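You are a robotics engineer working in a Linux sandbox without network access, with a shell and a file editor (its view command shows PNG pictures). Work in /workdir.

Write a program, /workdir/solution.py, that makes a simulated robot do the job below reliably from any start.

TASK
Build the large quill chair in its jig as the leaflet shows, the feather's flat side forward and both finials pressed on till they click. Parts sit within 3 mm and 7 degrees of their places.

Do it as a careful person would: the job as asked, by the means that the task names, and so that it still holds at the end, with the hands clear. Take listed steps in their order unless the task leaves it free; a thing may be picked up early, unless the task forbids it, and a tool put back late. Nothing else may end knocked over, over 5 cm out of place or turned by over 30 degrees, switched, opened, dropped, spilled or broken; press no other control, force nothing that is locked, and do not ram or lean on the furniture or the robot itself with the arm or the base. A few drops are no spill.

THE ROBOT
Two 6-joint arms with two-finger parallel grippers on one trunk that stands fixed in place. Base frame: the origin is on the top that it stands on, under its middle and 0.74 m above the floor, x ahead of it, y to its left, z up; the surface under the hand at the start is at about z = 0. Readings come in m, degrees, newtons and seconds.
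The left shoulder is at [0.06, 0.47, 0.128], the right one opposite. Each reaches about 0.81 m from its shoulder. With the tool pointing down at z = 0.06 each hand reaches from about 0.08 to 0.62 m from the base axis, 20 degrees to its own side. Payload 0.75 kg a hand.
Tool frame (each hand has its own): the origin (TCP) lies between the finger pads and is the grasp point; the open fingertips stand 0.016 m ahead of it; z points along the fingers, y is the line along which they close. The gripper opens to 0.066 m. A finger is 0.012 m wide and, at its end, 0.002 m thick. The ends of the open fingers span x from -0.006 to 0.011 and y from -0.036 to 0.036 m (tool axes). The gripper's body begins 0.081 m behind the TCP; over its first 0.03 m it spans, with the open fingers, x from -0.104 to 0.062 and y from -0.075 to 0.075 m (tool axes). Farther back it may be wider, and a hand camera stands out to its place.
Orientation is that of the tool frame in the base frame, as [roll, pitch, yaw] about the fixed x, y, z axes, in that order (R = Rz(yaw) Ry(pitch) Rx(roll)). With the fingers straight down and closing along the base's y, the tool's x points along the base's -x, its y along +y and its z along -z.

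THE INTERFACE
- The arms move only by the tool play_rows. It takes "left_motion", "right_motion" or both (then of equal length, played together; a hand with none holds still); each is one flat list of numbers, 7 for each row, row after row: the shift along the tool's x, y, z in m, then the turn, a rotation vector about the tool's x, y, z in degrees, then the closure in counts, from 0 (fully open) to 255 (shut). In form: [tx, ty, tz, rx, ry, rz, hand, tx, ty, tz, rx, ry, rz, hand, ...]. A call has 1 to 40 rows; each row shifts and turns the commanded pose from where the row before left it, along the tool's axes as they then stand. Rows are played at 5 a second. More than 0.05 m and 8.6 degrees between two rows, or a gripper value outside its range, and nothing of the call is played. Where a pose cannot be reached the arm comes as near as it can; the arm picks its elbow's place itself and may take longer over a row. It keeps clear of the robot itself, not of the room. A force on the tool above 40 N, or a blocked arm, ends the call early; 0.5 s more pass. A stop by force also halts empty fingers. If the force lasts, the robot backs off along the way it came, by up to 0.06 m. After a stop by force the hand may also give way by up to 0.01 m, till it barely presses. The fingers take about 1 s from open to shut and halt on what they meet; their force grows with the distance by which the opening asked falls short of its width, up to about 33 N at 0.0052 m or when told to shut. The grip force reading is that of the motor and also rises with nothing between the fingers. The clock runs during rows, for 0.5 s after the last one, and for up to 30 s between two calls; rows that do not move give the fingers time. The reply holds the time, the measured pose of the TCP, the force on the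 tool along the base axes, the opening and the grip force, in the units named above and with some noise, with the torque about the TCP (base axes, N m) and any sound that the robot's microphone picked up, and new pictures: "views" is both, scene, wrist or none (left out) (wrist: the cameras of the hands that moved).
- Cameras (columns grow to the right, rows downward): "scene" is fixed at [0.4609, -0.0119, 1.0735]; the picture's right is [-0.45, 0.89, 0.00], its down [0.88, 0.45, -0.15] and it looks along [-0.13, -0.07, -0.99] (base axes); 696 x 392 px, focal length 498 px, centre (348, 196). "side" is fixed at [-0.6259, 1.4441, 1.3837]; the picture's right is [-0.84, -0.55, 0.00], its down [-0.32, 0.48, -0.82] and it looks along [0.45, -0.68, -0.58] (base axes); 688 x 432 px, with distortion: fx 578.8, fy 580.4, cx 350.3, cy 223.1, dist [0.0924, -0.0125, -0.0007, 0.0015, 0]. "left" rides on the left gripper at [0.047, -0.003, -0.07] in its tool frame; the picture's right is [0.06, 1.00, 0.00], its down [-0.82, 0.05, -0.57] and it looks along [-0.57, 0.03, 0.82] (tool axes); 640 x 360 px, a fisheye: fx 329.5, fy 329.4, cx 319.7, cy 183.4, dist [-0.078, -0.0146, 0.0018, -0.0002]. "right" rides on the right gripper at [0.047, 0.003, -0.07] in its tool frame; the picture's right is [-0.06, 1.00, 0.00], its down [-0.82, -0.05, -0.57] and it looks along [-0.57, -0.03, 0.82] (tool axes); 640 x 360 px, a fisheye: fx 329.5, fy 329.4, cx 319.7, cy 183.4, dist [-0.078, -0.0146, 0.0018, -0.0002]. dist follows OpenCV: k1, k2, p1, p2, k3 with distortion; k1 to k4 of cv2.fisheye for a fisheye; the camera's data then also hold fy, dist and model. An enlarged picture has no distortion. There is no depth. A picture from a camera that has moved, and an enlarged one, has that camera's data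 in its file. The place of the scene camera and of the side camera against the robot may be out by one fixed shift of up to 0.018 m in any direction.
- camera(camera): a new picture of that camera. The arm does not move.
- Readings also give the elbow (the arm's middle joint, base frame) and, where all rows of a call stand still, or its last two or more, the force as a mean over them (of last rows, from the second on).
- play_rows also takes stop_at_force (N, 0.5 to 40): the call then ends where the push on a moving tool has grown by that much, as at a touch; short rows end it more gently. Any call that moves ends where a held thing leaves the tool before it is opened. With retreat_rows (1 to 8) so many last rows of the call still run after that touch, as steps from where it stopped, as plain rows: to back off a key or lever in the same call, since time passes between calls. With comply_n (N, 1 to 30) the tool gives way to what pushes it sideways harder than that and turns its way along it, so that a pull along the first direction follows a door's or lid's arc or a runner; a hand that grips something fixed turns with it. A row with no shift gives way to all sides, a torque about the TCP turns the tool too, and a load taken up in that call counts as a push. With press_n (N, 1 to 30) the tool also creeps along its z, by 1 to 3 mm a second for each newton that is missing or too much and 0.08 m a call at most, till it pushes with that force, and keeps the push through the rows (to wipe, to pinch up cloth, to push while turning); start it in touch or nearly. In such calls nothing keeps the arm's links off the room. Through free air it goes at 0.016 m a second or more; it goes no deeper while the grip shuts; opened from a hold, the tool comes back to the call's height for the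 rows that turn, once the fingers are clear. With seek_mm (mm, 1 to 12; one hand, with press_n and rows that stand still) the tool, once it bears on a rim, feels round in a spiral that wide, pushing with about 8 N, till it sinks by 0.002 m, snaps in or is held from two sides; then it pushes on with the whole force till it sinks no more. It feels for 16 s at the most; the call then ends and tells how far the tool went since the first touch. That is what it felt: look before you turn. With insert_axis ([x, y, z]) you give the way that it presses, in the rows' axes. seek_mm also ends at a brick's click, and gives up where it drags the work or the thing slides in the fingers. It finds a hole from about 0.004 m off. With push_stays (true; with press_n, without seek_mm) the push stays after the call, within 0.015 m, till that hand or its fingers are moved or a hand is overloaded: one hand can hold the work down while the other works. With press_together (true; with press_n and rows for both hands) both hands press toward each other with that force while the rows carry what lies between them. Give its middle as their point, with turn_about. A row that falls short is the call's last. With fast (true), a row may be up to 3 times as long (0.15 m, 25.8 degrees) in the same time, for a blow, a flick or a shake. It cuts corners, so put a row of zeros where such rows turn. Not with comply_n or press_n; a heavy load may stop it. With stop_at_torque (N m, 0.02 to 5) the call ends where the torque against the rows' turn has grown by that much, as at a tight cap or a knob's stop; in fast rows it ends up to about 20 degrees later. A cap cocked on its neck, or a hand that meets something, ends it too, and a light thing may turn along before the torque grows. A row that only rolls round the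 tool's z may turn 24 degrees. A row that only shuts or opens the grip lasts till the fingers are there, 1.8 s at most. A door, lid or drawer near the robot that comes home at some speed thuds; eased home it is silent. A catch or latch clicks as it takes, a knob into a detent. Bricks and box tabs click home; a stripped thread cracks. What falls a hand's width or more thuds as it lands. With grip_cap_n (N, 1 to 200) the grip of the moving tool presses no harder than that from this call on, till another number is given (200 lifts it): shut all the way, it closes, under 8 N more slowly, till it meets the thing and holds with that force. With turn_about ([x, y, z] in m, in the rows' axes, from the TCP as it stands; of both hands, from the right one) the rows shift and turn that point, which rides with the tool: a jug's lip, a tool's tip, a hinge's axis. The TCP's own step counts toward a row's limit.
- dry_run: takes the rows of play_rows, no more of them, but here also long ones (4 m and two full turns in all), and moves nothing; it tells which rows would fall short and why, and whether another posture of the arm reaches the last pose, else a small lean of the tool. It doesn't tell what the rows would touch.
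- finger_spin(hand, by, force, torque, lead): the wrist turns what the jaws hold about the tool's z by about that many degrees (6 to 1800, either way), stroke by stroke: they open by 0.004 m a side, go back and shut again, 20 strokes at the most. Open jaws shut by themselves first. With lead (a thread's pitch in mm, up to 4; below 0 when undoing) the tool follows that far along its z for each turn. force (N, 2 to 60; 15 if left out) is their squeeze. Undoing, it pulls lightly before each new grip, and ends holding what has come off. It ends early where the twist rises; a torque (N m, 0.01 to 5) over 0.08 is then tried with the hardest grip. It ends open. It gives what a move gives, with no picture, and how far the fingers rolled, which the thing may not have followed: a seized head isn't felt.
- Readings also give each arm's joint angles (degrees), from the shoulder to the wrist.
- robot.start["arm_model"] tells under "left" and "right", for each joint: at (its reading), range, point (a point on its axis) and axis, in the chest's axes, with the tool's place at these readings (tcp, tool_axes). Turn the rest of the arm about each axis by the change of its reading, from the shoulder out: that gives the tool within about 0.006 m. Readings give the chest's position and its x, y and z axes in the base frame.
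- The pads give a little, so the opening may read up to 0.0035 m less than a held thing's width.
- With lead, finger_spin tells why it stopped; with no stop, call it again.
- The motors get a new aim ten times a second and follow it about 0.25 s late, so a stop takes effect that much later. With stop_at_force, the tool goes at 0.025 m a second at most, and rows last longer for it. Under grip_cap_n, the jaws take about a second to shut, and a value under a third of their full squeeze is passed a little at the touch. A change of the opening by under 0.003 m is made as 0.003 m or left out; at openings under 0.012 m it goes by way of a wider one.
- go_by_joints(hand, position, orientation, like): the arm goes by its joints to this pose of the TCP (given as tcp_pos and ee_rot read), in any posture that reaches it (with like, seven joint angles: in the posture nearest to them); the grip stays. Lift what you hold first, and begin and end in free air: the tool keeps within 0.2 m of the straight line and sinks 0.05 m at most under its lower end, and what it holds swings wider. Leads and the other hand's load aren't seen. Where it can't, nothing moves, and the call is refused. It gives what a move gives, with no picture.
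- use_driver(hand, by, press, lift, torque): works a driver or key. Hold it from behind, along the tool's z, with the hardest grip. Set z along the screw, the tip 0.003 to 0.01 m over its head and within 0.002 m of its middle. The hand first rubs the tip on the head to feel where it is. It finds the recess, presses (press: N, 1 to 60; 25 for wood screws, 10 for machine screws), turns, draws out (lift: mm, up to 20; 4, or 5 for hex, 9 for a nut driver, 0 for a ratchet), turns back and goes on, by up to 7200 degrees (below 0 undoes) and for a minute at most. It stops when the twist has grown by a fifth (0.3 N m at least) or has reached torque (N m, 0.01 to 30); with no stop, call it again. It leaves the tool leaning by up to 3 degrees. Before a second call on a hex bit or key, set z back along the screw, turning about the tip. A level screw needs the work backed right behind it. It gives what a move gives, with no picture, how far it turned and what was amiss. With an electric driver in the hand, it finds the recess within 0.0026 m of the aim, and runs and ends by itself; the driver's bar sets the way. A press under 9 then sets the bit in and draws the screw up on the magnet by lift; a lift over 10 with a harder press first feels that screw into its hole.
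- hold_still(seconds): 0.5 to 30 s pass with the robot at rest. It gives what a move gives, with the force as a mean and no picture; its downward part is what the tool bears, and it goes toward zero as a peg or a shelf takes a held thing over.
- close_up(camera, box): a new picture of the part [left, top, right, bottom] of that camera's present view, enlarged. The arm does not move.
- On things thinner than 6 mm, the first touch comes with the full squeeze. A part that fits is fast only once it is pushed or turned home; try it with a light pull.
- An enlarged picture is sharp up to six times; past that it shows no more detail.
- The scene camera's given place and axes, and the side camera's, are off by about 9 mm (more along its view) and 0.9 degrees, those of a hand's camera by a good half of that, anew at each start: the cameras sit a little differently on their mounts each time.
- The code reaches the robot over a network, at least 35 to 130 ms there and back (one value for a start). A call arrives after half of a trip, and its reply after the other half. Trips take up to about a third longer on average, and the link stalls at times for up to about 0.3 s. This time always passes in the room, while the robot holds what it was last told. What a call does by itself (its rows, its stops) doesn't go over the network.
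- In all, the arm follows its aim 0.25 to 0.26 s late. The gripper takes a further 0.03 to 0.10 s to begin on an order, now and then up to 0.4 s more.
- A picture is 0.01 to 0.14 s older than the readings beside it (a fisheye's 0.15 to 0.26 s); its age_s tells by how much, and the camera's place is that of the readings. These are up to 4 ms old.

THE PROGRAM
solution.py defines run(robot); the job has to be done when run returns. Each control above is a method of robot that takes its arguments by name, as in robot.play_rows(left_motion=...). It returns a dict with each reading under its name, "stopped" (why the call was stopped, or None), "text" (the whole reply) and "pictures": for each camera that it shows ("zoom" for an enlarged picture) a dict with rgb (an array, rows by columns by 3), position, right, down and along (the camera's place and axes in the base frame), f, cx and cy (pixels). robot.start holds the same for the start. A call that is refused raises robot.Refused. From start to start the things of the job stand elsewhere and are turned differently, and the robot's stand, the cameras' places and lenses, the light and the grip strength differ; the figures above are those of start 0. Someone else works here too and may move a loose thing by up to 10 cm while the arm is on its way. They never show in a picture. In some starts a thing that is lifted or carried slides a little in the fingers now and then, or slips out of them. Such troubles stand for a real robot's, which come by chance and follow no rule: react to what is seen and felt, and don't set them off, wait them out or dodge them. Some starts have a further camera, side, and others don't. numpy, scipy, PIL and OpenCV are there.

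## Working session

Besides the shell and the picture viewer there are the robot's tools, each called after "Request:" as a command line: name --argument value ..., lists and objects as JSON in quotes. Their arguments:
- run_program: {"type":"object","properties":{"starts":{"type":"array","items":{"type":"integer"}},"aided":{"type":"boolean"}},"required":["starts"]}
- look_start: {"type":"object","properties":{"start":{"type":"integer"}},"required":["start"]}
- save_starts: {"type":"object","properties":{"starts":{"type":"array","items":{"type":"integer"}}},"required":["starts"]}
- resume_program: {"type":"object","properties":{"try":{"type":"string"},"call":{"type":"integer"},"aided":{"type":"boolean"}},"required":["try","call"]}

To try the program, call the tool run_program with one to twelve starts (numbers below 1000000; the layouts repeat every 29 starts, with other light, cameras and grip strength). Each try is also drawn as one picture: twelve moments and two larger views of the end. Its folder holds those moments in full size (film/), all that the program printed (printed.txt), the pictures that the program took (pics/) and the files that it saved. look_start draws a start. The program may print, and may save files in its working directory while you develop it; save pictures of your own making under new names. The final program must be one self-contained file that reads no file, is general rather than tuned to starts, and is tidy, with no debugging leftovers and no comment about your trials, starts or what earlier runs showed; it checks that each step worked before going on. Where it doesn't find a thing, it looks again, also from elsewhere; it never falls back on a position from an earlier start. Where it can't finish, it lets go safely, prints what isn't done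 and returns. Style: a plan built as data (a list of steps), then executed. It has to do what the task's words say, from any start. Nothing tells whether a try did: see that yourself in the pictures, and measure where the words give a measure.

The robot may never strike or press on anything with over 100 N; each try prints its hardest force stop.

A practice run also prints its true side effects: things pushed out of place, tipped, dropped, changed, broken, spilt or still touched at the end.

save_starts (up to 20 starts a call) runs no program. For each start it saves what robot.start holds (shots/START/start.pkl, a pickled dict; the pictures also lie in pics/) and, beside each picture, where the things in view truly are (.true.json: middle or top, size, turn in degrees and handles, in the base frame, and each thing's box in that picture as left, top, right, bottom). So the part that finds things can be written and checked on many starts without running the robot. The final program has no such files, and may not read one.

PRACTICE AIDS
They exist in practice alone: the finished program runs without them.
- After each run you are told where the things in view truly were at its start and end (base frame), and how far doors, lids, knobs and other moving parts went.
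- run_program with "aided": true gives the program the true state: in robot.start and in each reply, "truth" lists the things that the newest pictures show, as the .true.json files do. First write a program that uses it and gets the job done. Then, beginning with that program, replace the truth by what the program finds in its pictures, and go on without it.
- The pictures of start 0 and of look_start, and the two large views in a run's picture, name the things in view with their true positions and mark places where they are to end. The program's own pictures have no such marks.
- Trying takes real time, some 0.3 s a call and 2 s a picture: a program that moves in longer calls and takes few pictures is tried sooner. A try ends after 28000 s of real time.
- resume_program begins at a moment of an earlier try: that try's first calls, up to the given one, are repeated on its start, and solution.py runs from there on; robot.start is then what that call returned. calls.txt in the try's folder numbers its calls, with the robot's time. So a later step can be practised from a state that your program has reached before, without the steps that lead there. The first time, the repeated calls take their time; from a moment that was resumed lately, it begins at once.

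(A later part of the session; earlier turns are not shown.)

```bash
cd /workdir/dev; cat p3_see.py p4_parts.py
```

```text
# ---------------------------------------------------------------- seeing

class Body:
    """A thing with its believed pose: in the mat's frame, or in the camera's while it rides along."""

    def __init__(self, name, shape, place, cov=None, rides=False):
        self.name, self.shape, self.pose, self.cov, self.rides = name, shape, place, cov, rides
        self.seen = self.matched = 0

    def share(self):
        """The part of its edges that the latest fit found in the picture."""
        return self.matched / (self.seen + 2)


def sample(image, points):
    p = np.asarray(points, np.float32)
    rows = p.reshape(len(p), -1, 2)
    out = [cv2.remap(image, rows[i:i + 30000, :, 0], rows[i:i + 30000, :, 1], cv2.INTER_LINEAR,
                     borderMode=cv2.BORDER_REPLICATE) for i in range(0, len(rows), 30000)]
    return np.concatenate(out).reshape(p.shape[:-1] + image.shape[2:])


class View:
    """An undistorted picture, its gradients, and the believed pose of its camera."""

    def __init__(self, picture, place=np.eye(4), cov=spread(1, 1)):
        self.f, self.centre = picture["f"], np.array([picture["cx"], picture["cy"]]) - 0.5
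        self.rgb = np.asarray(picture["rgb"], np.float32)
        self.size = np.array(self.rgb.shape[1::-1])
        self.picture, self.given = picture, camera_of(picture)
        self.pose, self.cov, self.zoom = place, cov, max(1.0, self.f / 420) ** 0.55
        self.smooth = cv2.GaussianBlur(self.rgb, (0, 0), 1.0)
        r, g, b = cv2.split(self.smooth)
        mixed = cv2.merge([(r + g + b) / 3, 1.2 * (r - g), 0.5 * (g - b)])
        self.grey = np.ascontiguousarray(mixed[..., 0])
        self.gx, self.gy = (cv2.Sobel(mixed, cv2.CV_32F, i, 1 - i, scale=1 / 8) for i in (1, 0))
        self.noise = float(np.percentile(np.sqrt((self.gx ** 2 + self.gy ** 2).sum(2)), 35)) + 0.05
        self.blocked = np.zeros(self.rgb.shape[:2], np.uint8)
        self.maps = {}

    def project(self, points):
        return points[..., :2] / np.maximum(points[..., 2:], 1.0) * self.f + self.centre

    def inside(self, uv, border=4):
        return ((uv > border) & (uv < self.size - 1 - border)).all(-1)

    def covered(self, points):
        """The share of the points (camera's frame) that lie outside the picture or behind the fingers."""
        u, v = np.clip(self.project(points) + 1.5, 0, self.size + 1).astype(int).T
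        return float(np.pad(self.blocked, 1, constant_values=1)[v, u].mean())

    def silhouette(self, points):
        """A mask of the convex outline of points in the camera's frame."""
        mask, uv = np.zeros_like(self.blocked), np.clip(self.project(points[points[:, 2] > 10]), -2e4, 2e4)
        return cv2.fillConvexPoly(mask, cv2.convexHull(uv.astype(np.int32)), 1) if len(uv) > 2 else mask

    def relative(self, body):
        return body.pose if body.rides else inv(self.pose) @ body.pose

    def edges(self, body, others, spacing=6.0):
        """The body's visible edge points (own frame) with their directions and line widths."""
        to_cam = self.relative(body)
        p, t, ridge, start, ok = body.shape.outline(inv(to_cam)[:3, 3])
        c = apply(to_cam, p)
        uv = self.project(c)
        length = np.linalg.norm(self.project(apply(to_cam, p + t)) - uv, axis=1)
        run = np.floor(np.cumsum(np.minimum(length, spacing) / (spacing * (1 + ridge))))
        ok = ok & (c[:, 2] > 15) & self.inside(uv) & (np.diff(run, prepend=0) > 0)
        keep = np.flatnonzero(ok)
        keep = keep[self.blocked[uv[keep, 1].astype(int), uv[keep, 0].astype(int)] == 0]
        for other in others:
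            if len(keep):
                back = inv(self.relative(other))
                skin = -0.5 if body.name == "mat" and other is not body else Shape.SKIN
                keep = keep[~other.shape.hides(apply(back @ to_cam, start[keep]), back[:3, 3], skin)]
        return p[keep], t[keep], ridge[keep], keep

    def response(self, uv, normal, width, reach):
        """How much the picture looks like an edge (or a thin pale line) along each normal."""
        steps = np.arange(-reach - 1, reach + 2)
        along = np.c_[-normal[:, 1], normal[:, 0]]
        line = uv[:, None] + steps[:, None] * normal[:, None]
        out = np.zeros(line.shape[:2])
        k = width == 0
        if k.any():
            gx, gy = (sum(sample(g, line[k] + s * along[k, None]) for s in (-2, 0, 2)) / 3
                      for g in (self.gx, self.gy))
            nx, ny = normal[k, 0, None, None], normal[k, 1, None, None]
            out[k] = (np.linalg.norm(gx * nx + gy * ny, axis=2)
                      - 0.7 * np.linalg.norm(gy * nx - gx * ny, axis=2))
        k = ~k
        if k.any():
            side = (width[k, None] * normal[k])[:, None]
            a, mid, b = (sum(sample(self.grey, line[k] + o * side + s * along[k, None])
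                             for s in (-6, -3, 0, 3, 6)) / 5 for o in (-1, 0, 1))
            out[k] = 0.9 * (mid - (a + b) / 2 - 0.4 * np.abs(a - b))
        return np.maximum(out, 0)

    def match(self, body, marks, reach):
        """For each edge point: its normal, the nearest good edge in the picture, and its weight."""
        p, t, ridge = marks[:3]
        to_cam = self.relative(body)
        c = apply(to_cam, p)
        uv = self.project(c)
        along = unit(self.project(apply(to_cam, p + 0.2 * t)) - uv)
        normal = np.c_[along[:, 1], -along[:, 0]]
        width = np.where(ridge > 0, np.maximum(2.5, 1.3 * self.f / np.maximum(c[:, 2], 15)), 0)
        g = self.response(uv, normal, width, reach)
        mid = g[:, 1:-1]
        floor = 1.5 * self.noise + 0.006 * sample(self.grey, uv[:, None])
        strength = mid ** 2 / (mid ** 2 + (1.5 * floor) ** 2) * (mid > 0.7 * floor)
        steps = np.arange(-reach, reach + 1)
        score = strength * (mid / (mid.max(1, keepdims=True) + 1e-6)) ** 0.3
        score = score * ((mid >= g[:, :-2]) & (mid > g[:, 2:])) * np.exp(-(steps / (reach + 0.5)) ** 2)
        best, rows = score.argmax(1), np.arange(len(p))
        a, b, c = g[rows, best], g[rows, best + 1], g[rows, best + 2]
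        shift = steps[best] + np.clip(0.5 * (a - c) / np.minimum(a - 2 * b + c, -1e-6), -0.5, 0.5)
        return normal, uv + shift[:, None] * normal, strength[rows, best] * (score[rows, best] > 0)

    def slopes(self, body, p, normal, found):
        """Each point's distance from its edge, and how that changes with the camera and the body."""
        to_cam = self.relative(body)
        c = apply(to_cam, p)
        z = np.maximum(c[:, 2:], 15)
        g = np.c_[normal, -(normal * c[:, :2] / z).sum(1)] * self.f / z
        own = g @ to_cam[:3, :3]
        miss = ((found - self.project(c)) * normal).sum(1)
        return miss, -np.c_[g, np.cross(c, g)] * (not body.rides), np.c_[own, np.cross(p, own)]


def fit(views, bodies, used, free, reaches=(9, 6, 4, 2)):
    """Move the views' common camera and the free bodies, within their beliefs, till the used
    bodies' edges lie on those in the pictures."""
    items = [views[0]] + list(free)
    priors = [(item.pose.copy(), np.linalg.inv(item.cov)) for item in items]
    n = 6 * len(items)
    for reach in reaches:
        pairs = []
        for view in views if reach < 9 else views[:1]:
            view.pose = views[0].pose
            for body in used:
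                marks = view.edges(body, bodies)
                if len(marks[0]):
                    pairs.append((view, body, marks[0], *view.match(body, marks, int(reach * view.zoom))))
        for _ in range(4):
            h, g = np.zeros((n, n)), np.zeros(n)
            for k, (item, (start, info)) in enumerate(zip(items, priors)):
                span = slice(6 * k, 6 * k + 6)
                h[span, span] = info
                g[span] = -info @ to_twist(inv(start) @ item.pose)
            for body in used:
                body.seen = body.matched = 0
            for view, body, p, normal, found, strength in pairs:
                view.pose = views[0].pose
                miss, by_camera, by_body = view.slopes(body, p, normal, found)
                j = np.zeros((len(p), n))
                j[:, :6] = by_camera
                if body in free:
                    k = items.index(body)
                    j[:, 6 * k:6 * k + 6] = by_body
                off = miss / view.zoom
                w = strength / (1 + (off / (0.45 * reach)) ** 2) ** 2 / ((1.2 + 0.1 * reach) * view.zoom) ** 2
                h += j.T @ (j * w[:, None])
                g += j.T @ (w * miss)
                body.seen += len(p)
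                body.matched += float(np.sum(np.minimum(2 * strength, 1) / (1 + (off / 1.3) ** 4)))
            step = np.linalg.solve(h, g)
            for k, item in enumerate(items):
                item.pose = item.pose @ from_twist(step[6 * k:6 * k + 6])
    cov = np.linalg.inv(h)
    for k, item in enumerate(items):
        item.cov = cov[6 * k:6 * k + 6, 6 * k:6 * k + 6]
    for view in views:
        view.pose = views[0].pose


def edge_maps(view, blur):
    """Per edge direction, how much more of such an edge lies near each pixel than is usual around it."""
    if blur not in view.maps:
        floor = 2.5 * view.noise + 0.012 * view.grey
        disc = cv2.getStructuringElement(cv2.MORPH_ELLIPSE, (2 * blur + 1,) * 2)
        maps = []
        for a in np.arange(8) * np.pi / 8:
            c, s = np.float32(np.cos(a)), np.float32(np.sin(a))
            g = np.maximum(np.sqrt(((c * view.gx + s * view.gy) ** 2).sum(2))
                           - 1.2 * np.sqrt(((c * view.gy - s * view.gx) ** 2).sum(2)), 0)
            g = cv2.GaussianBlur(cv2.dilate(g / (g + 2 * floor), disc), (0, 0), 0.5 * blur + 0.3)
            maps.append(np.pad(g - 0.7 * cv2.blur(g, (10 * blur + 11,) * 2), 1))
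        view.maps[blur] = np.array(maps)
    return view.maps[blur]


def rate(view, p, t, places, blur, masked=True):
    """The mean edge evidence for the points p with directions t at each of many poses in the camera's frame."""
    maps, scores = edge_maps(view, blur), []
    for i in range(0, len(places), 2000):
        m = places[i:i + 2000].astype(np.float32)
        c = p.astype(np.float32) @ m[:, :3, :3].transpose(0, 2, 1) + m[:, None, :3, 3]
        d = t.astype(np.float32) @ m[:, :3, :3].transpose(0, 2, 1)
        z = np.maximum(c[..., 2], 1)
        x, y = c[..., 0] / z, c[..., 1] / z
        turn = np.arctan2(d[..., 0] - x * d[..., 2], y * d[..., 2] - d[..., 1])
        u, v = (np.clip(k * view.f + o + 1.5, 0, n + 1).astype(int) for k, o, n in zip((x, y), view.centre, view.size))
        value = maps[np.rint(turn * 8 / np.pi).astype(int) % 8, v, u]
        if masked:
            value = value * (np.pad(view.blocked, 1)[v, u] == 0)
        scores.append(value.mean(1))
    return np.concatenate(scores)


def grid(*axes):
    return np.stack(np.meshgrid(*axes, indexing="ij"), -1).reshape(-1, len(axes))


def from_twists(v):
    t = np.tile(np.eye(4), (len(v), 1, 1))
    t[:, :3, :3], t[:, :3, 3] = Rotation.from_rotvec(v[:, 3:]).as_matrix(), v[:, :3]
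    return t


def peaks(scores, where, apart, count):
    """The best few places that differ from each other by more than apart in some coordinate."""
    scores, best = scores.copy(), []
    while len(best) < count and scores.max() > -1:
        best.append(int(scores.argmax()))
        scores[(np.abs(where - where[best[-1]]) <= apart).all(1)] = -9
    return best


def swivel(view, bodies, used, angle):
    """Camera poses, turned by up to the angle, from which the used bodies fit the picture best."""
    p, t = [], []
    for body in used:
        a, b, ridge, _ = view.edges(body, bodies, 8)
        to_cam = view.relative(body)
        p.append(apply(to_cam, a[ridge == 0]))
        t.append(b[ridge == 0] @ to_cam[:3, :3].T)
    p, t = np.vstack(p), np.vstack(t)
    if len(p) < 20:
        return []
    thin = slice(None, None, len(p) // 300 + 1)
    step = max(angle / 11, 3 / view.f)
    side = np.arange(-angle, angle + 1e-6, step)
    turns = grid(side, side, side[::2])
    moves = from_twists(np.c_[0 * turns, turns])
    scores = rate(view, p[thin], t[thin], moves, int(np.clip(step * view.f * 0.7, 2, 8)))
    return [view.pose @ inv(moves[k]) for k in peaks(scores, turns, 3.1 * step, 3)]


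def finger_section(back):
    """The corners of one finger's cross-section, so far behind its tip, for a shut gripper."""
    return [(x, y, 16 - back) for x in (-1.4 - 0.363 * back, 8.8 + 0.195 * back)
            for y in (0.1 * back, 1.5 + 0.457 * back)]


def both_fingers(points, width):
    return [(np.array(points, float) + (0, width / 2, 0)) * (1, side, 1) for side in (1, -1)]


def block_fingers(view, eye, width):
    """Mark the part of the picture that the fingers cover."""
    view.blocked[:] = 0
    for piece in (finger_section(0) + finger_section(64), grid((-26, 28), (7, 34), (-42, -62))):
        for corners in both_fingers(piece, width):
            uv = np.clip(view.project(apply(inv(eye), corners)), -2e4, 2e4)
            cv2.fillConvexPoly(view.blocked, cv2.convexHull(uv.astype(np.int32)), 1)
    view.blocked = cv2.dilate(view.blocked, np.ones((2 * int(2 + view.f / 200) + 1,) * 2))


def sight_fingers(views, mount, width):
    """The camera's true pose in the tool's frame, from the dark outlines of the open fingers."""
    tip, root, shape = finger_section(0), finger_section(40), Shape(1.0)
    for a, b, c, d, e in both_fingers([root[0], tip[0], tip[2], tip[3], root[3]], width):
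        shape.line(a, b), shape.line(b, c), shape.line(d, e)
    steps = np.arange(-14, 14.1, 1.0)
    places = inv(mount) @ from_twists(grid(steps, steps, steps, [0], [0], [0]))
    p, t = shape.samples[::5, :3], shape.samples[::5, 3:6]
    a, b = (views[0].project(x @ places[:, :3, :3].transpose(0, 2, 1) + places[:, None, :3, 3]) for x in (p, p + t))
    normal = unit(b - a)[..., ::-1] * (4, -4) * np.sign(p[:, 1:2])
    light = np.mean([np.log(view.grey + 8) for view in views], 0)
    contrast = np.clip(sample(light, a + normal) - sample(light, a - normal), -0.8, 0.8).mean(1)
    fingers = Body("fingers", shape, places[np.abs(contrast).argmax()], spread(3, 0.6), rides=True)
    for view in views:
        fit([view], [], [fingers], [fingers], (6, 4, 2))
    return inv(fingers.pose), fingers.share()


# ---------------------------------------------------------------- the kit
# The mat's frame: origin under its middle on the table, x away from the robot, y to the left.
# A part's frame: origin in its underside, z up and x to the chair's back as it is built in.

MAT = 10.0
LEG_HOLES = [(27, -32), (-27, -32), (27, 32), (-27, 32)]
POST_HOLES = [(42, 36), (42, -36)]
VANE = [(3, 33), (10, 36), (14.5, 39.5), (17, 46), (17.8, 55), (17.7, 61), (16.3, 70), (12.5, 76), (9, 79), (0, 82.5),
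        (-4, 81), (-8.5, 74.5), (-10.3, 69), (-11.6, 56), (-11.7, 49), (-10.8, 43), (-9, 38.5), (-5, 35)]


def board_shape():
    s = Shape(2.0)
    s.box((-160, -400, -20), (160, 400, MAT), edges=False)
    corners = [(x * 159.7, y * 399.7, MAT + 0.25) for x, y in ((1, 1), (1, -1), (-1, -1), (-1, 1))]
    for a, b in zip(corners, np.roll(corners, 1, 0)):
        s.line(a, b)
    for x in np.arange(-150, 151, 50) - 0.4:
        s.line((x, -395, MAT + 0.25), (x, 395, MAT + 0.25), ridge=1)
    for y in np.arange(-350, 351, 50) - 0.4:
        s.line((-155, y, MAT + 0.25), (155, y, MAT + 0.25), ridge=1)
    s.box((81, 136, MAT + 0.25), (109, 320, 28))
    s.box((91, -288, MAT + 0.25), (119, -136, 22))
    for front, back, sides in ((-66, 46, (259, 331)), (-60, 40, (143, 187)), (-48, 38, (-190, -150))):
        for y in sides:
            s.box((front, y - 3.95, MAT + 0.25), (back, y + 3.95, 18))
    return s


def room_shape():
    """The table, the walls, the shelf, the leaning leaflet and the cloths beside the mat."""
    s = Shape()
    s.box((-900, -1200, -99), (900, 1200, 0), edges=False)
    s.box((330, -1200, 0), (900, 1200, 900), edges=False)
    s.box((120, -1200, 560), (900, 1200, 900), edges=False)
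    for z in range(0, 290, 20):
        s.box((182 + 0.48 * z, -220, z), (330, 305, z + 20), edges=False)
    s.box((-150, 470, 0), (40, 640, 65), edges=False)
    s.box((-60, -580, 0), (160, -490, 30), edges=False)
    return s


def part_shape(kind):
    s = Shape(0.5)
    if kind == "jig":
        s.box((-55, -60, 0.25), (55, 60, 26))
        for x, y in LEG_HOLES:
            s.hole(x, y, 26, 5.92, 4.74)
    elif kind == "leg":
        s.drum(1, 32.5, 4.48, rims=(0,))
        s.drum(32.5, 35, 7), s.drum(35, 78, 4.48), s.drum(78, 86, 3, rims=(0,)), s.circle((0, 0, 87), 2)
    elif kind == "post":
        s.drum(1, 9, 3, rims=(0,)), s.drum(9, 12, 6.32), s.drum(14, 25.5, 4.48, rims=(0,))
        s.rod((0, 0, 11), (0, 0, 14), 4.8, edges=False)
        s.drum(25.5, 28, 7), s.drum(28, 113, 4.48), s.drum(113, 132, 3, rims=(0,)), s.circle((0, 0, 133), 2)
    elif kind == "stretcher":
        for x, y in LEG_HOLES:
            s.drum(0, 9, 8.87, at=(x, y)), s.hole(x, y, 9, 6.3, 4.84)
        for k in (1, -1):
            s.rod((27 * k, -24, 4.5), (27 * k, 24, 4.5), 4), s.rod((-19, 32 * k, 4.5), (19, 32 * k, 4.5), 4)
    elif kind == "seat":
        s.frame((-41, -48, 0), (51, 48, 10)), s.frame((-22, -22, 0), (22, 22, 10))
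        for lo, hi in (((-41, -48), (-22, 48)), ((22, -48), (51, 48)), ((-41, -48), (51, -22)), ((-41, 22), (51, 48))):
            s.box((*lo, 0), (*hi, 10), edges=False)
        for x, y in LEG_HOLES + POST_HOLES:
            s.hole(x, y, 10, 4.2, 3.25)
    elif kind == "pad":
        s.box((-21.2, -21.2, 0), (21.2, 21.2, 7))
        s.box((-26, -22.5, 9.5), (26, 22.5, 14.5), edges=False)
        s.box((-22.5, -26, 9.5), (22.5, 26, 14.5), edges=False)
        s.box((-22.5, -22.5, 6), (22.5, 22.5, 18), edges=False)
        corners = 22.5 * np.array([(1, 1), (1, -1), (-1, -1), (-1, 1)])
        for a, b in zip(corners, np.roll(corners, 1, 0)):
            s.rod((*a, 9.5), (*b, 9.5), 3.5), s.rod((*a, 14.5), (*b, 14.5), 3.5), s.rod((*a, 9.5), (*a, 14.5), 3.5)
    elif kind == "rail":
        s.box((-8, -46, 0), (8, 46, 9))
        s.hole(0, 0, 9, 4.4, 3.25), s.hole(0, 36, 9, 5.95, 4.8), s.hole(0, -36, 9, 5.95, 4.8)
    elif kind == "crest":
        s.box((-6.5, -46, 0), (6.5, 46, 12))
        s.box((-5, -26, 11), (5, 26, 15), edges=False), s.box((-5, -17, 11), (5, 17, 20), edges=False)
        s.hole(0, 36, 12, 4.1, 3.25), s.hole(0, -36, 12, 4.1, 3.25)
    elif kind == "feather":
        s.drum(1, 9, 3, rims=(0,)), s.drum(9, 23, 4.95, rims=(0,))
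        s.box((-0.6, -11.7, 33), (0.6, 17.8, 82.5), edges=False)
        for x, a, b in ((x, a, b) for x in (0.4, -0.4) for a, b in zip(VANE, VANE[1:])):
            s.line((x, *a), (x, *b))
    elif kind == "finial":
        s.drum(0, 8, 6.44), s.circle((0, 0, 0), 4.1)
        s.balls.append((np.array([0, 0, 12.8]), 7.43))
    return s


# Per kind: how often it looks the same in one turn about z; its colour against the mat's (log of red to
# green, of green to blue and of brightness) with the leeway; and where it may be gripped (point,
# direction of the gripped stretch in degrees, width, leans of the tool in degrees, drawback).
IVORY, MAPLE = ((0.28, 0.13, 0.2), (0.12, 0.12, 0.8)), ((0.29, 0.19, 0.35), (0.1, 0.1, 0.6))
WALNUT, BRASS = ((0.51, 0.2, -0.6), (0.1, 0.12, 0.6)), ((0.42, 0.85, -0.6), (0.2, 0.3, 0.9))
RED = (1.05, -0.1, -0.45), (0.35, 0.25, 0.8)
FLAT, STEEP = range(-40, 51, 10), range(20, 71, 5)
KINDS = {
    "jig": (2, WALNUT, []),
    "leg": (24, IVORY, [((0, 0, z), 0, 9, STEEP, 0) for z in (49, 56, 63)]),
    "post": (24, IVORY, [((0, 0, z), 0, 9, STEEP, 0) for z in (42, 49, 56)]),
    "stretcher": (2, IVORY, [((0, y, 4.5), 0, 8, FLAT, 0) for y in (32, -32)]
                  + [((x, 0, 4.5), 90, 8, FLAT, 0) for x in (27, -27)]),
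    "seat": (1, MAPLE, [((x, 0, 6), a, w, FLAT, 0) for x, w in ((-31.5, 19), (36.5, 29)) for a in (90, -90)]
             + [((0, y, 6), a, 26, FLAT, 0) for y in (35, -35) for a in (0, 180)]),
    "pad": (4, RED, [((0, 0, 13), 0, 52, FLAT, 0)]),
    "rail": (2, MAPLE, [((0, y, 5), 90, 16, FLAT, (y / 10) ** 2) for y in (0, 14, -14, 34, -34)]),
    "crest": (2, WALNUT, [((0, y, 7), 90, 13, FLAT, (y / 10) ** 2) for y in (0, 14, -14, 34, -34)]),
    "feather": (1, BRASS, [((0, 0, 20), a, 10, STEEP[2:], 0) for a in range(-30, 31, 10)]),
    "finial": (24, BRASS, [((0, 0, 12.6), 0, 15, range(30, 91, 10), 0), ((0, 0, 12.6), 0, 15, range(-90, -40, 10), 4)]),
}
RODS = "leg", "post", "feather"
# How the round parts lie when loose: their tilt in degrees and the height of their origin.
LYING = {"finial": (85, 6.5), "leg": (89, 6), "post": (91, 7), "feather": (90, 5)}


class Part(Body):
    """A part of the kit; its pose is None while it is not known. It has strayed once it may have left its
    first place, is mounted while it rests on the chair, and keeps the pose from which it was taken as its origin."""

    def __init__(self, kind, place=None, cov=None):
        super().__init__(kind, part_shape(kind), place, cov)
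        self.turns, self.colour, self.handles = KINDS[kind]
        self.strayed = self.mounted = self.clicked = False
        self.anchor, self.origin, self.mishaps = None, None, 0
        points = np.vstack([self.shape.outline(500 * eye)[0] for eye in (X, Y, Z)]
                           + [grid(*np.linspace(lo, hi, 5).T) for lo, hi in self.shape.boxes])
        self.hull = points[np.unique(np.rint(points / 5), axis=0, return_index=True)[1]]
        lo, hi = points.min(0), points.max(0)
        self.middle = (lo + hi) / 2
        self.radius = np.linalg.norm(self.hull - self.middle, axis=1).max()
        inner = self.middle + grid(*[np.arange(-(n // 3), n // 3 + 1) * 1.5 for n in hi - lo])
        inner = inner[self.shape.gap(inner) < -3.1]
        if kind in ("stretcher", "feather"):
            inner = inner[np.abs(inner[:, :2]).min(1) < 16] if kind == "stretcher" else inner[inner[:, 2] < 23]
        self.cores = inner[np.random.default_rng(0).permutation(len(inner))[:24]]
        tilt, height = LYING.get(kind, (0, 0))
        self.rest = pose((0, 0, height) - rot(Y, tilt * DEG) @ self.middle * (1, 1, 0), rot(Y, tilt * DEG))

    def centre(self):
        return apply(self.pose, self.middle)

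    def twins(self, place):
        """The poses that cannot be told from this one."""
        return [place @ flat(0, 0, 0, 2 * np.pi * k / self.turns) for k in range(self.turns)]
```

```bash
cd /workdir/dev; cat dbg.py devlib.py t3.py sum.sh ed.py vs.py t4.py t7.py; cp -r /workdir/dev /workdir/dev_bak4; ls /workdir /workdir/runs | tail -40; df -h /workdir
```

```text
# ======== development hook (not part of the final program)
import pickle, time, traceback, sys, os
np.set_printoptions(precision=1, suppress=True, linewidth=220)
LOG = open('log.txt', 'a', buffering=1)
class Proxy:
    def __init__(s, r, n=0): s.r, s.n, s.start, s.Refused, s.t, s.truth = r, n, r.start, r.Refused, 0, None
    def __getattr__(s, k):
        def f(**a):
            s.n += 1; o = getattr(s.r, k)(**a); s.t = o.get('t', s.t)
            snd = o.get('heard')
            if o.get('truth'): s.truth = o['truth']
            if snd or o.get('stopped'): log('   !!', o.get('stopped'), snd)
            return o
        return f
P = None; NPIC = [0]; KNOWN = set()
_print = print
def log(*a): _print(*[f'{x:.2f}' if isinstance(x, float) else x for x in a], file=LOG)
def tw(a, b): return to_twist(inv(a) @ b) * [1, 1, 1, 57.3, 57.3, 57.3]
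def dump(b, arm, views, tag):
    NPIC[0] += 1; ims = [cv2.resize(draw(v, b.in_sight(v, arm)), (480, 480), interpolation=cv2.INTER_AREA) for v in views]
    cv2.putText(ims[0], f'{NPIC[0]} {tag}', (3, 15), 0, .5, (0, 255, 255), 1); cv2.imwrite(f'v{NPIC[0]:03d}.jpg', np.hstack(ims)); return f'v{NPIC[0]}'
def hook(cls, name, after):
    f = getattr(cls, name)
    def g(*a, **k):
        t = time.process_time()
        try: r = f(*a, **k)
        except Trouble as e: log('   trouble in', name, e); raise
        after(r, time.process_time() - t, *a, **k); return r
    setattr(cls, name, g)
def _reg(r, t, b, arm, views, doubted=(), touching=False):
    u = [x for x in b.in_sight(views[0], arm) if x not in doubted and not x.rides]
    d = (views[0].pose @ inv(arm.eye))[:3, 3] - b.before[:3, 3]
    if len(arm.sights) > 6 or not r: log(f'  look#{P.n}', arm.hand[0], 'ok' if r else 'FAIL', 'T' * touching, f'{sum(x.matched for x in u):.0f}/{sum(x.seen for x in u)}', 'd', d, *[f'{x.name}:{x.share():.1f}' for x in u if x.seen > 25 and x.share() < .5], '' if r else dump(b, arm, views, 'fail'))
_r = Bench.register
def reg(b, arm, *a, **k): b.before = arm.tool(); return _r(b, arm, *a, **k)
Bench.register = reg; hook(Bench, 'register', _reg)
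def true(part):
    T = P.truth['things'] if isinstance(P.truth, dict) else P.truth or []
    return ' '.join(f"TRUE {np.array(t['centre']) * 1000} {t.get('yaw')} {t.get('tilt')}" for t in T if part.name == 'feather' and part.name in t['name'])
def _meas(r, t, b, arm, views, part, starts, cov, wide=False):
    who = sys._getframe(2).f_code.co_name
    if who == 'judge': return
    W = views[0].pose @ part.pose if part.rides else part.pose
    log('   meas', who, part.name, f'{r:.2f}/{part.seen}', 'd', tw(starts[0], part.pose), 'at', W[:3, 3], 'ax', W[:2, 2] * 57.3, f'yaw {yaw_of(W) / DEG:.1f}', dump(b, arm, views, who), true(part))
hook(Bench, 'measure', _meas)
def _fine(name):
    f0 = getattr(Arm, name)
    def g(arm, goal, *a, **k):
        p = (arm.eye @ arm.held.pose)[:3, 3] if arm.held else PAD; f = lambda: apply(arm.tool(), p) - apply(goal, p)
        b = f(); f0(arm, goal, *a, **k)
        log('    ' + name, a[1:2] or '', b, '->', f(), 'turn', turn_of(arm.tool()[:3, :3] @ goal[:3, :3].T) / DEG, f"Fz {arm.reply[arm.hand + '_wrist_force'][2]:.0f}")
    setattr(Arm, name, g)
_fine('creep'); _fine('press')
hook(Arm, 'grip', lambda r, t, arm, o, **k: log('    grip', o, 'width', arm.width))
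def _choose(r, t, b, step, part):
    g, home = r[0], b.seating(step, step.home) if r[1] is None else r[1]
    if r[1] is not None: g = g._replace(twin=0); log(' RELAY')
    a, c = part.pose @ g.hold, part.twins(home)[g.twin] @ g.hold
    hd = lambda T: f'head {np.arctan2(T[1, 1], T[0, 1]) / DEG - 90:.0f} lean {np.arcsin(-T[2, 0]) / DEG:.0f} q {(g.arm.solve(inv(g.arm.stand) @ T) / DEG).round()}'
    log(' choose', g.arm.hand, apply(g.hold, PAD), hd(a), '->', hd(c), 'short', g.short, 'cost', g.cost, 'opening', g.opening, f'{t:.0f}s')
hook(Builder, 'route', _choose)
hook(Builder, 'sits', lambda r, t, b, step, part, near=None: log('  sits', r, tw(b.seating(step, step.home), part.pose), f'sd {part.cov[5, 5] ** .5 / DEG:.1f}'))
def _rev(r, t, b, plan):
    log('== 99 review', [s.name for s in r], 'call', P.n, 't', int(P.t), 'cpu', int(time.process_time()))
    for s in plan: p = b.done[s.name]; log('   ', s.name, tw(b.seating(s, s.home), p.pose), f'{p.matched:.0f}/{p.seen}', p.clicked)
    for a in b.arms: pass
hook(Builder, 'review', _rev)
for _n in ('put_back', 'set_down', 'release', 'open_up', 'regrip'): hook(Builder, _n, lambda r, t, *a, _n=_n: log('  did', _n))
def print(*a): _print(*a); log('PRINT', *a)
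def save(b, name):
    album, b.album, b.robot = b.album, [], None
    for a in b.arms: a.robot = None
    _K(open(f'state_{name}.pkl', 'wb')).dump((b, P.n, NPIC[0]))
    b.album, b.robot = album, P
    for a in b.arms: a.robot = P
class _K(pickle.Pickler):
    def persistent_id(s, o): return o.__name__ if isinstance(o, type) and o.__name__ in ('Builder', 'Arm', 'Part', 'Body', 'Shape', 'View', 'Step', 'Grasp') else None
class _U(pickle.Unpickler):
    def persistent_load(s, n): return globals()[n]
_build = Builder.build
def build(b, step):
    k = PLAN.index(step); save(b, k); log(f'== {k} {step.name} call {P.n} t {P.t:.0f} cpu {time.process_time():.0f}')
    if k > LAST: raise SystemExit
    return _build(b, step)
Builder.build = build
_run = run
def run(robot):
    global P
    P = Proxy(robot)
    try:
        if RESUME:
            b, P.n, NPIC[0] = _U(open(RESUME, 'rb')).load(); b.robot = P
            for a in b.arms: a.robot = P; pass
            for step in PLAN[int(RESUME.split('_')[-1][:-4]):]: b.build(step)
        else: _run(P)
    except SystemExit: pass
    except Exception: log(traceback.format_exc()); print(traceback.format_exc()[-300:])
    log('end call', P.n, 't', P.t, 'cpu', time.process_time())
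import json,glob,pickle,os,sys,time
for _f in sorted(glob.glob('/workdir/dev/p[0-9]*.py')): exec(compile(open(_f).read(),_f,'exec'))
np.set_printoptions(precision=2,suppress=True,linewidth=200)
def loadpic(f):
    c=json.load(open(f[:-3]+'json')); c['rgb']=cv2.imread(f)[...,::-1].copy(); return c
exec(open('/workdir/dev/draw.py').read())
def sheet(ims,n,name='m'):
    ims=list(ims)+[ims[0]*0]*(-len(ims)%n)
    cv2.imwrite(f'/workdir/pics/{name}.png',np.vstack([np.hstack(ims[i:i+n]) for i in range(0,len(ims),n)]))
class _U(pickle.Unpickler):
    def persistent_load(s, n): return globals()[n]
def state(run,k):
    return _U(open(sorted(glob.glob(f'/workdir/runs/{run}*'))[0]+f'/state_{k}.pkl','rb')).load()[0]
def pics(run,*calls):
    d=sorted(glob.glob(f'/workdir/runs/{run}*'))[0]; C=[int(l.split()[0]) for l in open(d+'/calls.txt') if 'close_up' in l]
    F=sorted(glob.glob(d+'/pics/*_zoom.png'),key=lambda f:int(os.path.basename(f).split('_')[0])); M=dict(zip(C[::-1],F[::-1]))
    return [loadpic(M[c]) for c in calls]
def relook(b,arm,run,calls,width=None,doubted=(),touching=False):
    views=[View(p) for p in pics(run,*calls)]
    if width is not None: arm.width=width
    arm.q=arm.solve(views[0].given@inv(arm.mount))
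    for v in views: block_fingers(v,arm.eye,arm.width)
    print('reg',b.register(arm,views,doubted,touching)); return views
def show(b,arm,views,size=480): return [cv2.resize(draw(v,b.in_sight(v,arm)),(size,size),interpolation=cv2.INTER_AREA) for v in views]
exec(open('devlib.py').read())
from lay import truths
import copy
FLIP=int(sys.argv[2]) if len(sys.argv)>2 else 0
def scene(s,k,rng):
    T,y0=truths(s); y0*=1000
    b=state('037_start0',0); arms=b.arms
    for a in arms: a.stand=pose((0,-80-y0,0))@a.stand; a.last_sight=None
    class R: pass
    b.parts=[Part(p.name,p.pose,p.cov) for p in b.parts]
    fin=[p for p in b.parts if p.name=='finial']
    for t in T:
        c=np.array(t['centre'])*1000-(360,y0,0); yaw=(t.get('yaw',0)+90)*DEG
        kind=[k2 for k2,n in (('seat','seat frame'),('crest','crest'),('pad','pad'),('finial','finial')) if n in t['name']]
        if not kind: continue
        p=fin.pop() if kind[0]=='finial' else [p for p in b.parts if p.name==kind[0]][0]
        R=rot(Z,yaw)
        if kind[0]=='finial': R=rot(Z,yaw-15*DEG+rng.uniform(-.25,.25)+np.pi*((FLIP+len(fin))%2))@p.rest[:3,:3]; c[2]+=.2
        if kind[0]=='seat' and t['tilt']:
            d=unit((c-((-10,295,0) if c[0]<100 else (0,339,0)))*(1,1,0)); R=rot(np.cross(Z,d),t['tilt']*DEG)@R
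        p.pose=pose(c-R@p.middle,R)
    for step in PLAN[:k]: finish(b,step)
    return b
def finish(b,step):
    p=next(p for p in b.parts if p.name==step.kind and p not in b.done.values()); p.pose=b.seating(step,step.home); b.done[step.name]=p
def hd(g,T): return f'h{np.arctan2(T[1, 1], T[0, 1]) / DEG - 90:.0f} l{np.arcsin(-T[2, 0]) / DEG:.0f} s{strain(g.arm.solve(inv(g.arm.stand) @ T)):.1f}'
if __name__=='__main__':
  rng=np.random.default_rng(int(sys.argv[2]) if len(sys.argv)>2 else 0)
  for s in eval(sys.argv[1]):
    b=scene(s,5,rng); out=[]
    for step in PLAN[5:]:
        part=next(p for p in b.parts if p.name==step.kind and p not in b.done.values())
        if part.name in ('seat','pad','crest','finial'):
            h=b.seating(step,step.home); t=time.time()
            try:
                g,pl=b.route(step,part); sk=turn_of((part.pose@g.approach@inv(part.pose@g.hold))[:3,:3])/DEG
                out.append(f'{part.name} {g.arm.hand[0]} {g.cost:.0f}'+(f' RELAY {pl[:2,3].round()}' if pl is not None else '')+(f' KNACK {sk.round()} {g.opening}' if g.opening!=min(66,g.width+13) else '')+(f' {time.time()-t:.0f}s' if time.time()-t>5 else ''))
            except Trouble: out.append(f'{part.name} NONE {part.centre().round()} ax{np.arctan2(part.pose[1,2],part.pose[0,2])/DEG:.0f} {time.time()-t:.0f}s')
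        finish(b,step)
    print(s,' | '.join(out),flush=True)
for r in ../runs/$1*; do echo "$(basename $r): $(grep '^==' $r/log.txt | awk '{printf "%s:%s ",$2,$(NF-2)}') $(grep 'end call' $r/log.txt)"; grep -nE "PRINT|regrip|^[A-Za-z<>_.]*(Error|Trouble)|!!|FAIL|choose none" $r/log.txt | cut -c1-150 | head -${2:-8}; done
def sub(f,*pairs):
    f='/workdir/dev/'+f; s=open(f).read()
    for a,b in pairs:
        assert s.count(a)==1,(f,a,s.count(a)); s=s.replace(a,b)
    open(f,'w').write(s)
def between(f,a,b,new):
    f='/workdir/dev/'+f; s=open(f).read(); assert s.count(a)==1,(a,s.count(a)); i=s.index(a); j=s.index(b,i) if b else len(s)
    open(f,'w').write(s[:i]+new+s[j:])
import sys,cv2,numpy as np,glob
r=sorted(glob.glob('/workdir/runs/'+sys.argv[1]+'*'))[0]; ims=[]
for n in sys.argv[2:]:
    im=cv2.imread(f'{r}/v{int(n.rstrip("wz")):03d}.jpg'); L=[im[:,i:i+480] for i in range(0,im.shape[1],480)]
    ims+=L[:1] if n[-1]=='w' else L[-1:] if n[-1]=='z' else L
n=min(len(ims),4 if len(ims)>6 else 3 if len(ims)!=4 else 2); ims+=[ims[0]*0]*(-len(ims)%n); im=np.vstack([np.hstack(ims[i:i+n]) for i in range(0,len(ims),n)])
if n==4: im=cv2.resize(im,None,fx=.75,fy=.75,interpolation=cv2.INTER_AREA)
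cv2.imwrite('/workdir/pics/m.png',im)
exec(open('devlib.py').read())
def raw(run,calls,crop=None):
    out=[]
    for c,p in zip(calls,pics(run,*calls)):
        im=p['rgb'][::-1,::-1,::-1].astype(float); im=np.clip(255*(im/np.percentile(im,99))**.7,0,255).astype(np.uint8)
        im=cv2.resize(np.ascontiguousarray(im),(360,360),interpolation=cv2.INTER_AREA); cv2.putText(im,f'{run[-2:]}:{c}',(3,15),0,.5,(0,255,255),1); out.append(im)
    return out
if __name__=='__main__': sheet(raw('038_start30',[438,441,444,447,450,453])+raw('038_start61',[433,436,439,442,445,448]),4)
from t4 import *
def big(run,calls):
    out=[]
    for c,p in zip(calls,pics(run,*calls)):
        im=p['rgb'][::-1,::-1,::-1].astype(float); im=np.clip(255*(im/np.percentile(im,99))**.6,0,255).astype(np.uint8)
        im=cv2.resize(np.ascontiguousarray(im),(480,480),interpolation=cv2.INTER_AREA); cv2.putText(im,f'{run[-2:]}:{c}',(3,15),0,.5,(0,255,255),1); out.append(im)
    return out
if __name__=='__main__': sheet(big('041_start1022',[459,464,463])+big('041_start20031',[486,491,490]),3)
015_start0
016_start0
017_start0
018_start0
019_start0
020_start0
021_start0
022_start0
023_start0
024_start0
025_start1
026_start1
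027_start0
028_start0
029_start0
030_start0
031_start1
032_start0
033_start0
034_start1
035_start1
036_start0
036_start2
036_start4
037_start0
037_start1
037_start18
037_start2
037_start4
037_start7
038_start30
038_start37
038_start53
038_start61
039_start30
041_start1022
041_start20031
041_start499997
041_start500013
042_start1022
Filesystem      Size  Used Avail Use% Mounted on
/dev/vda        252G  5.1G   77G   7% /
```

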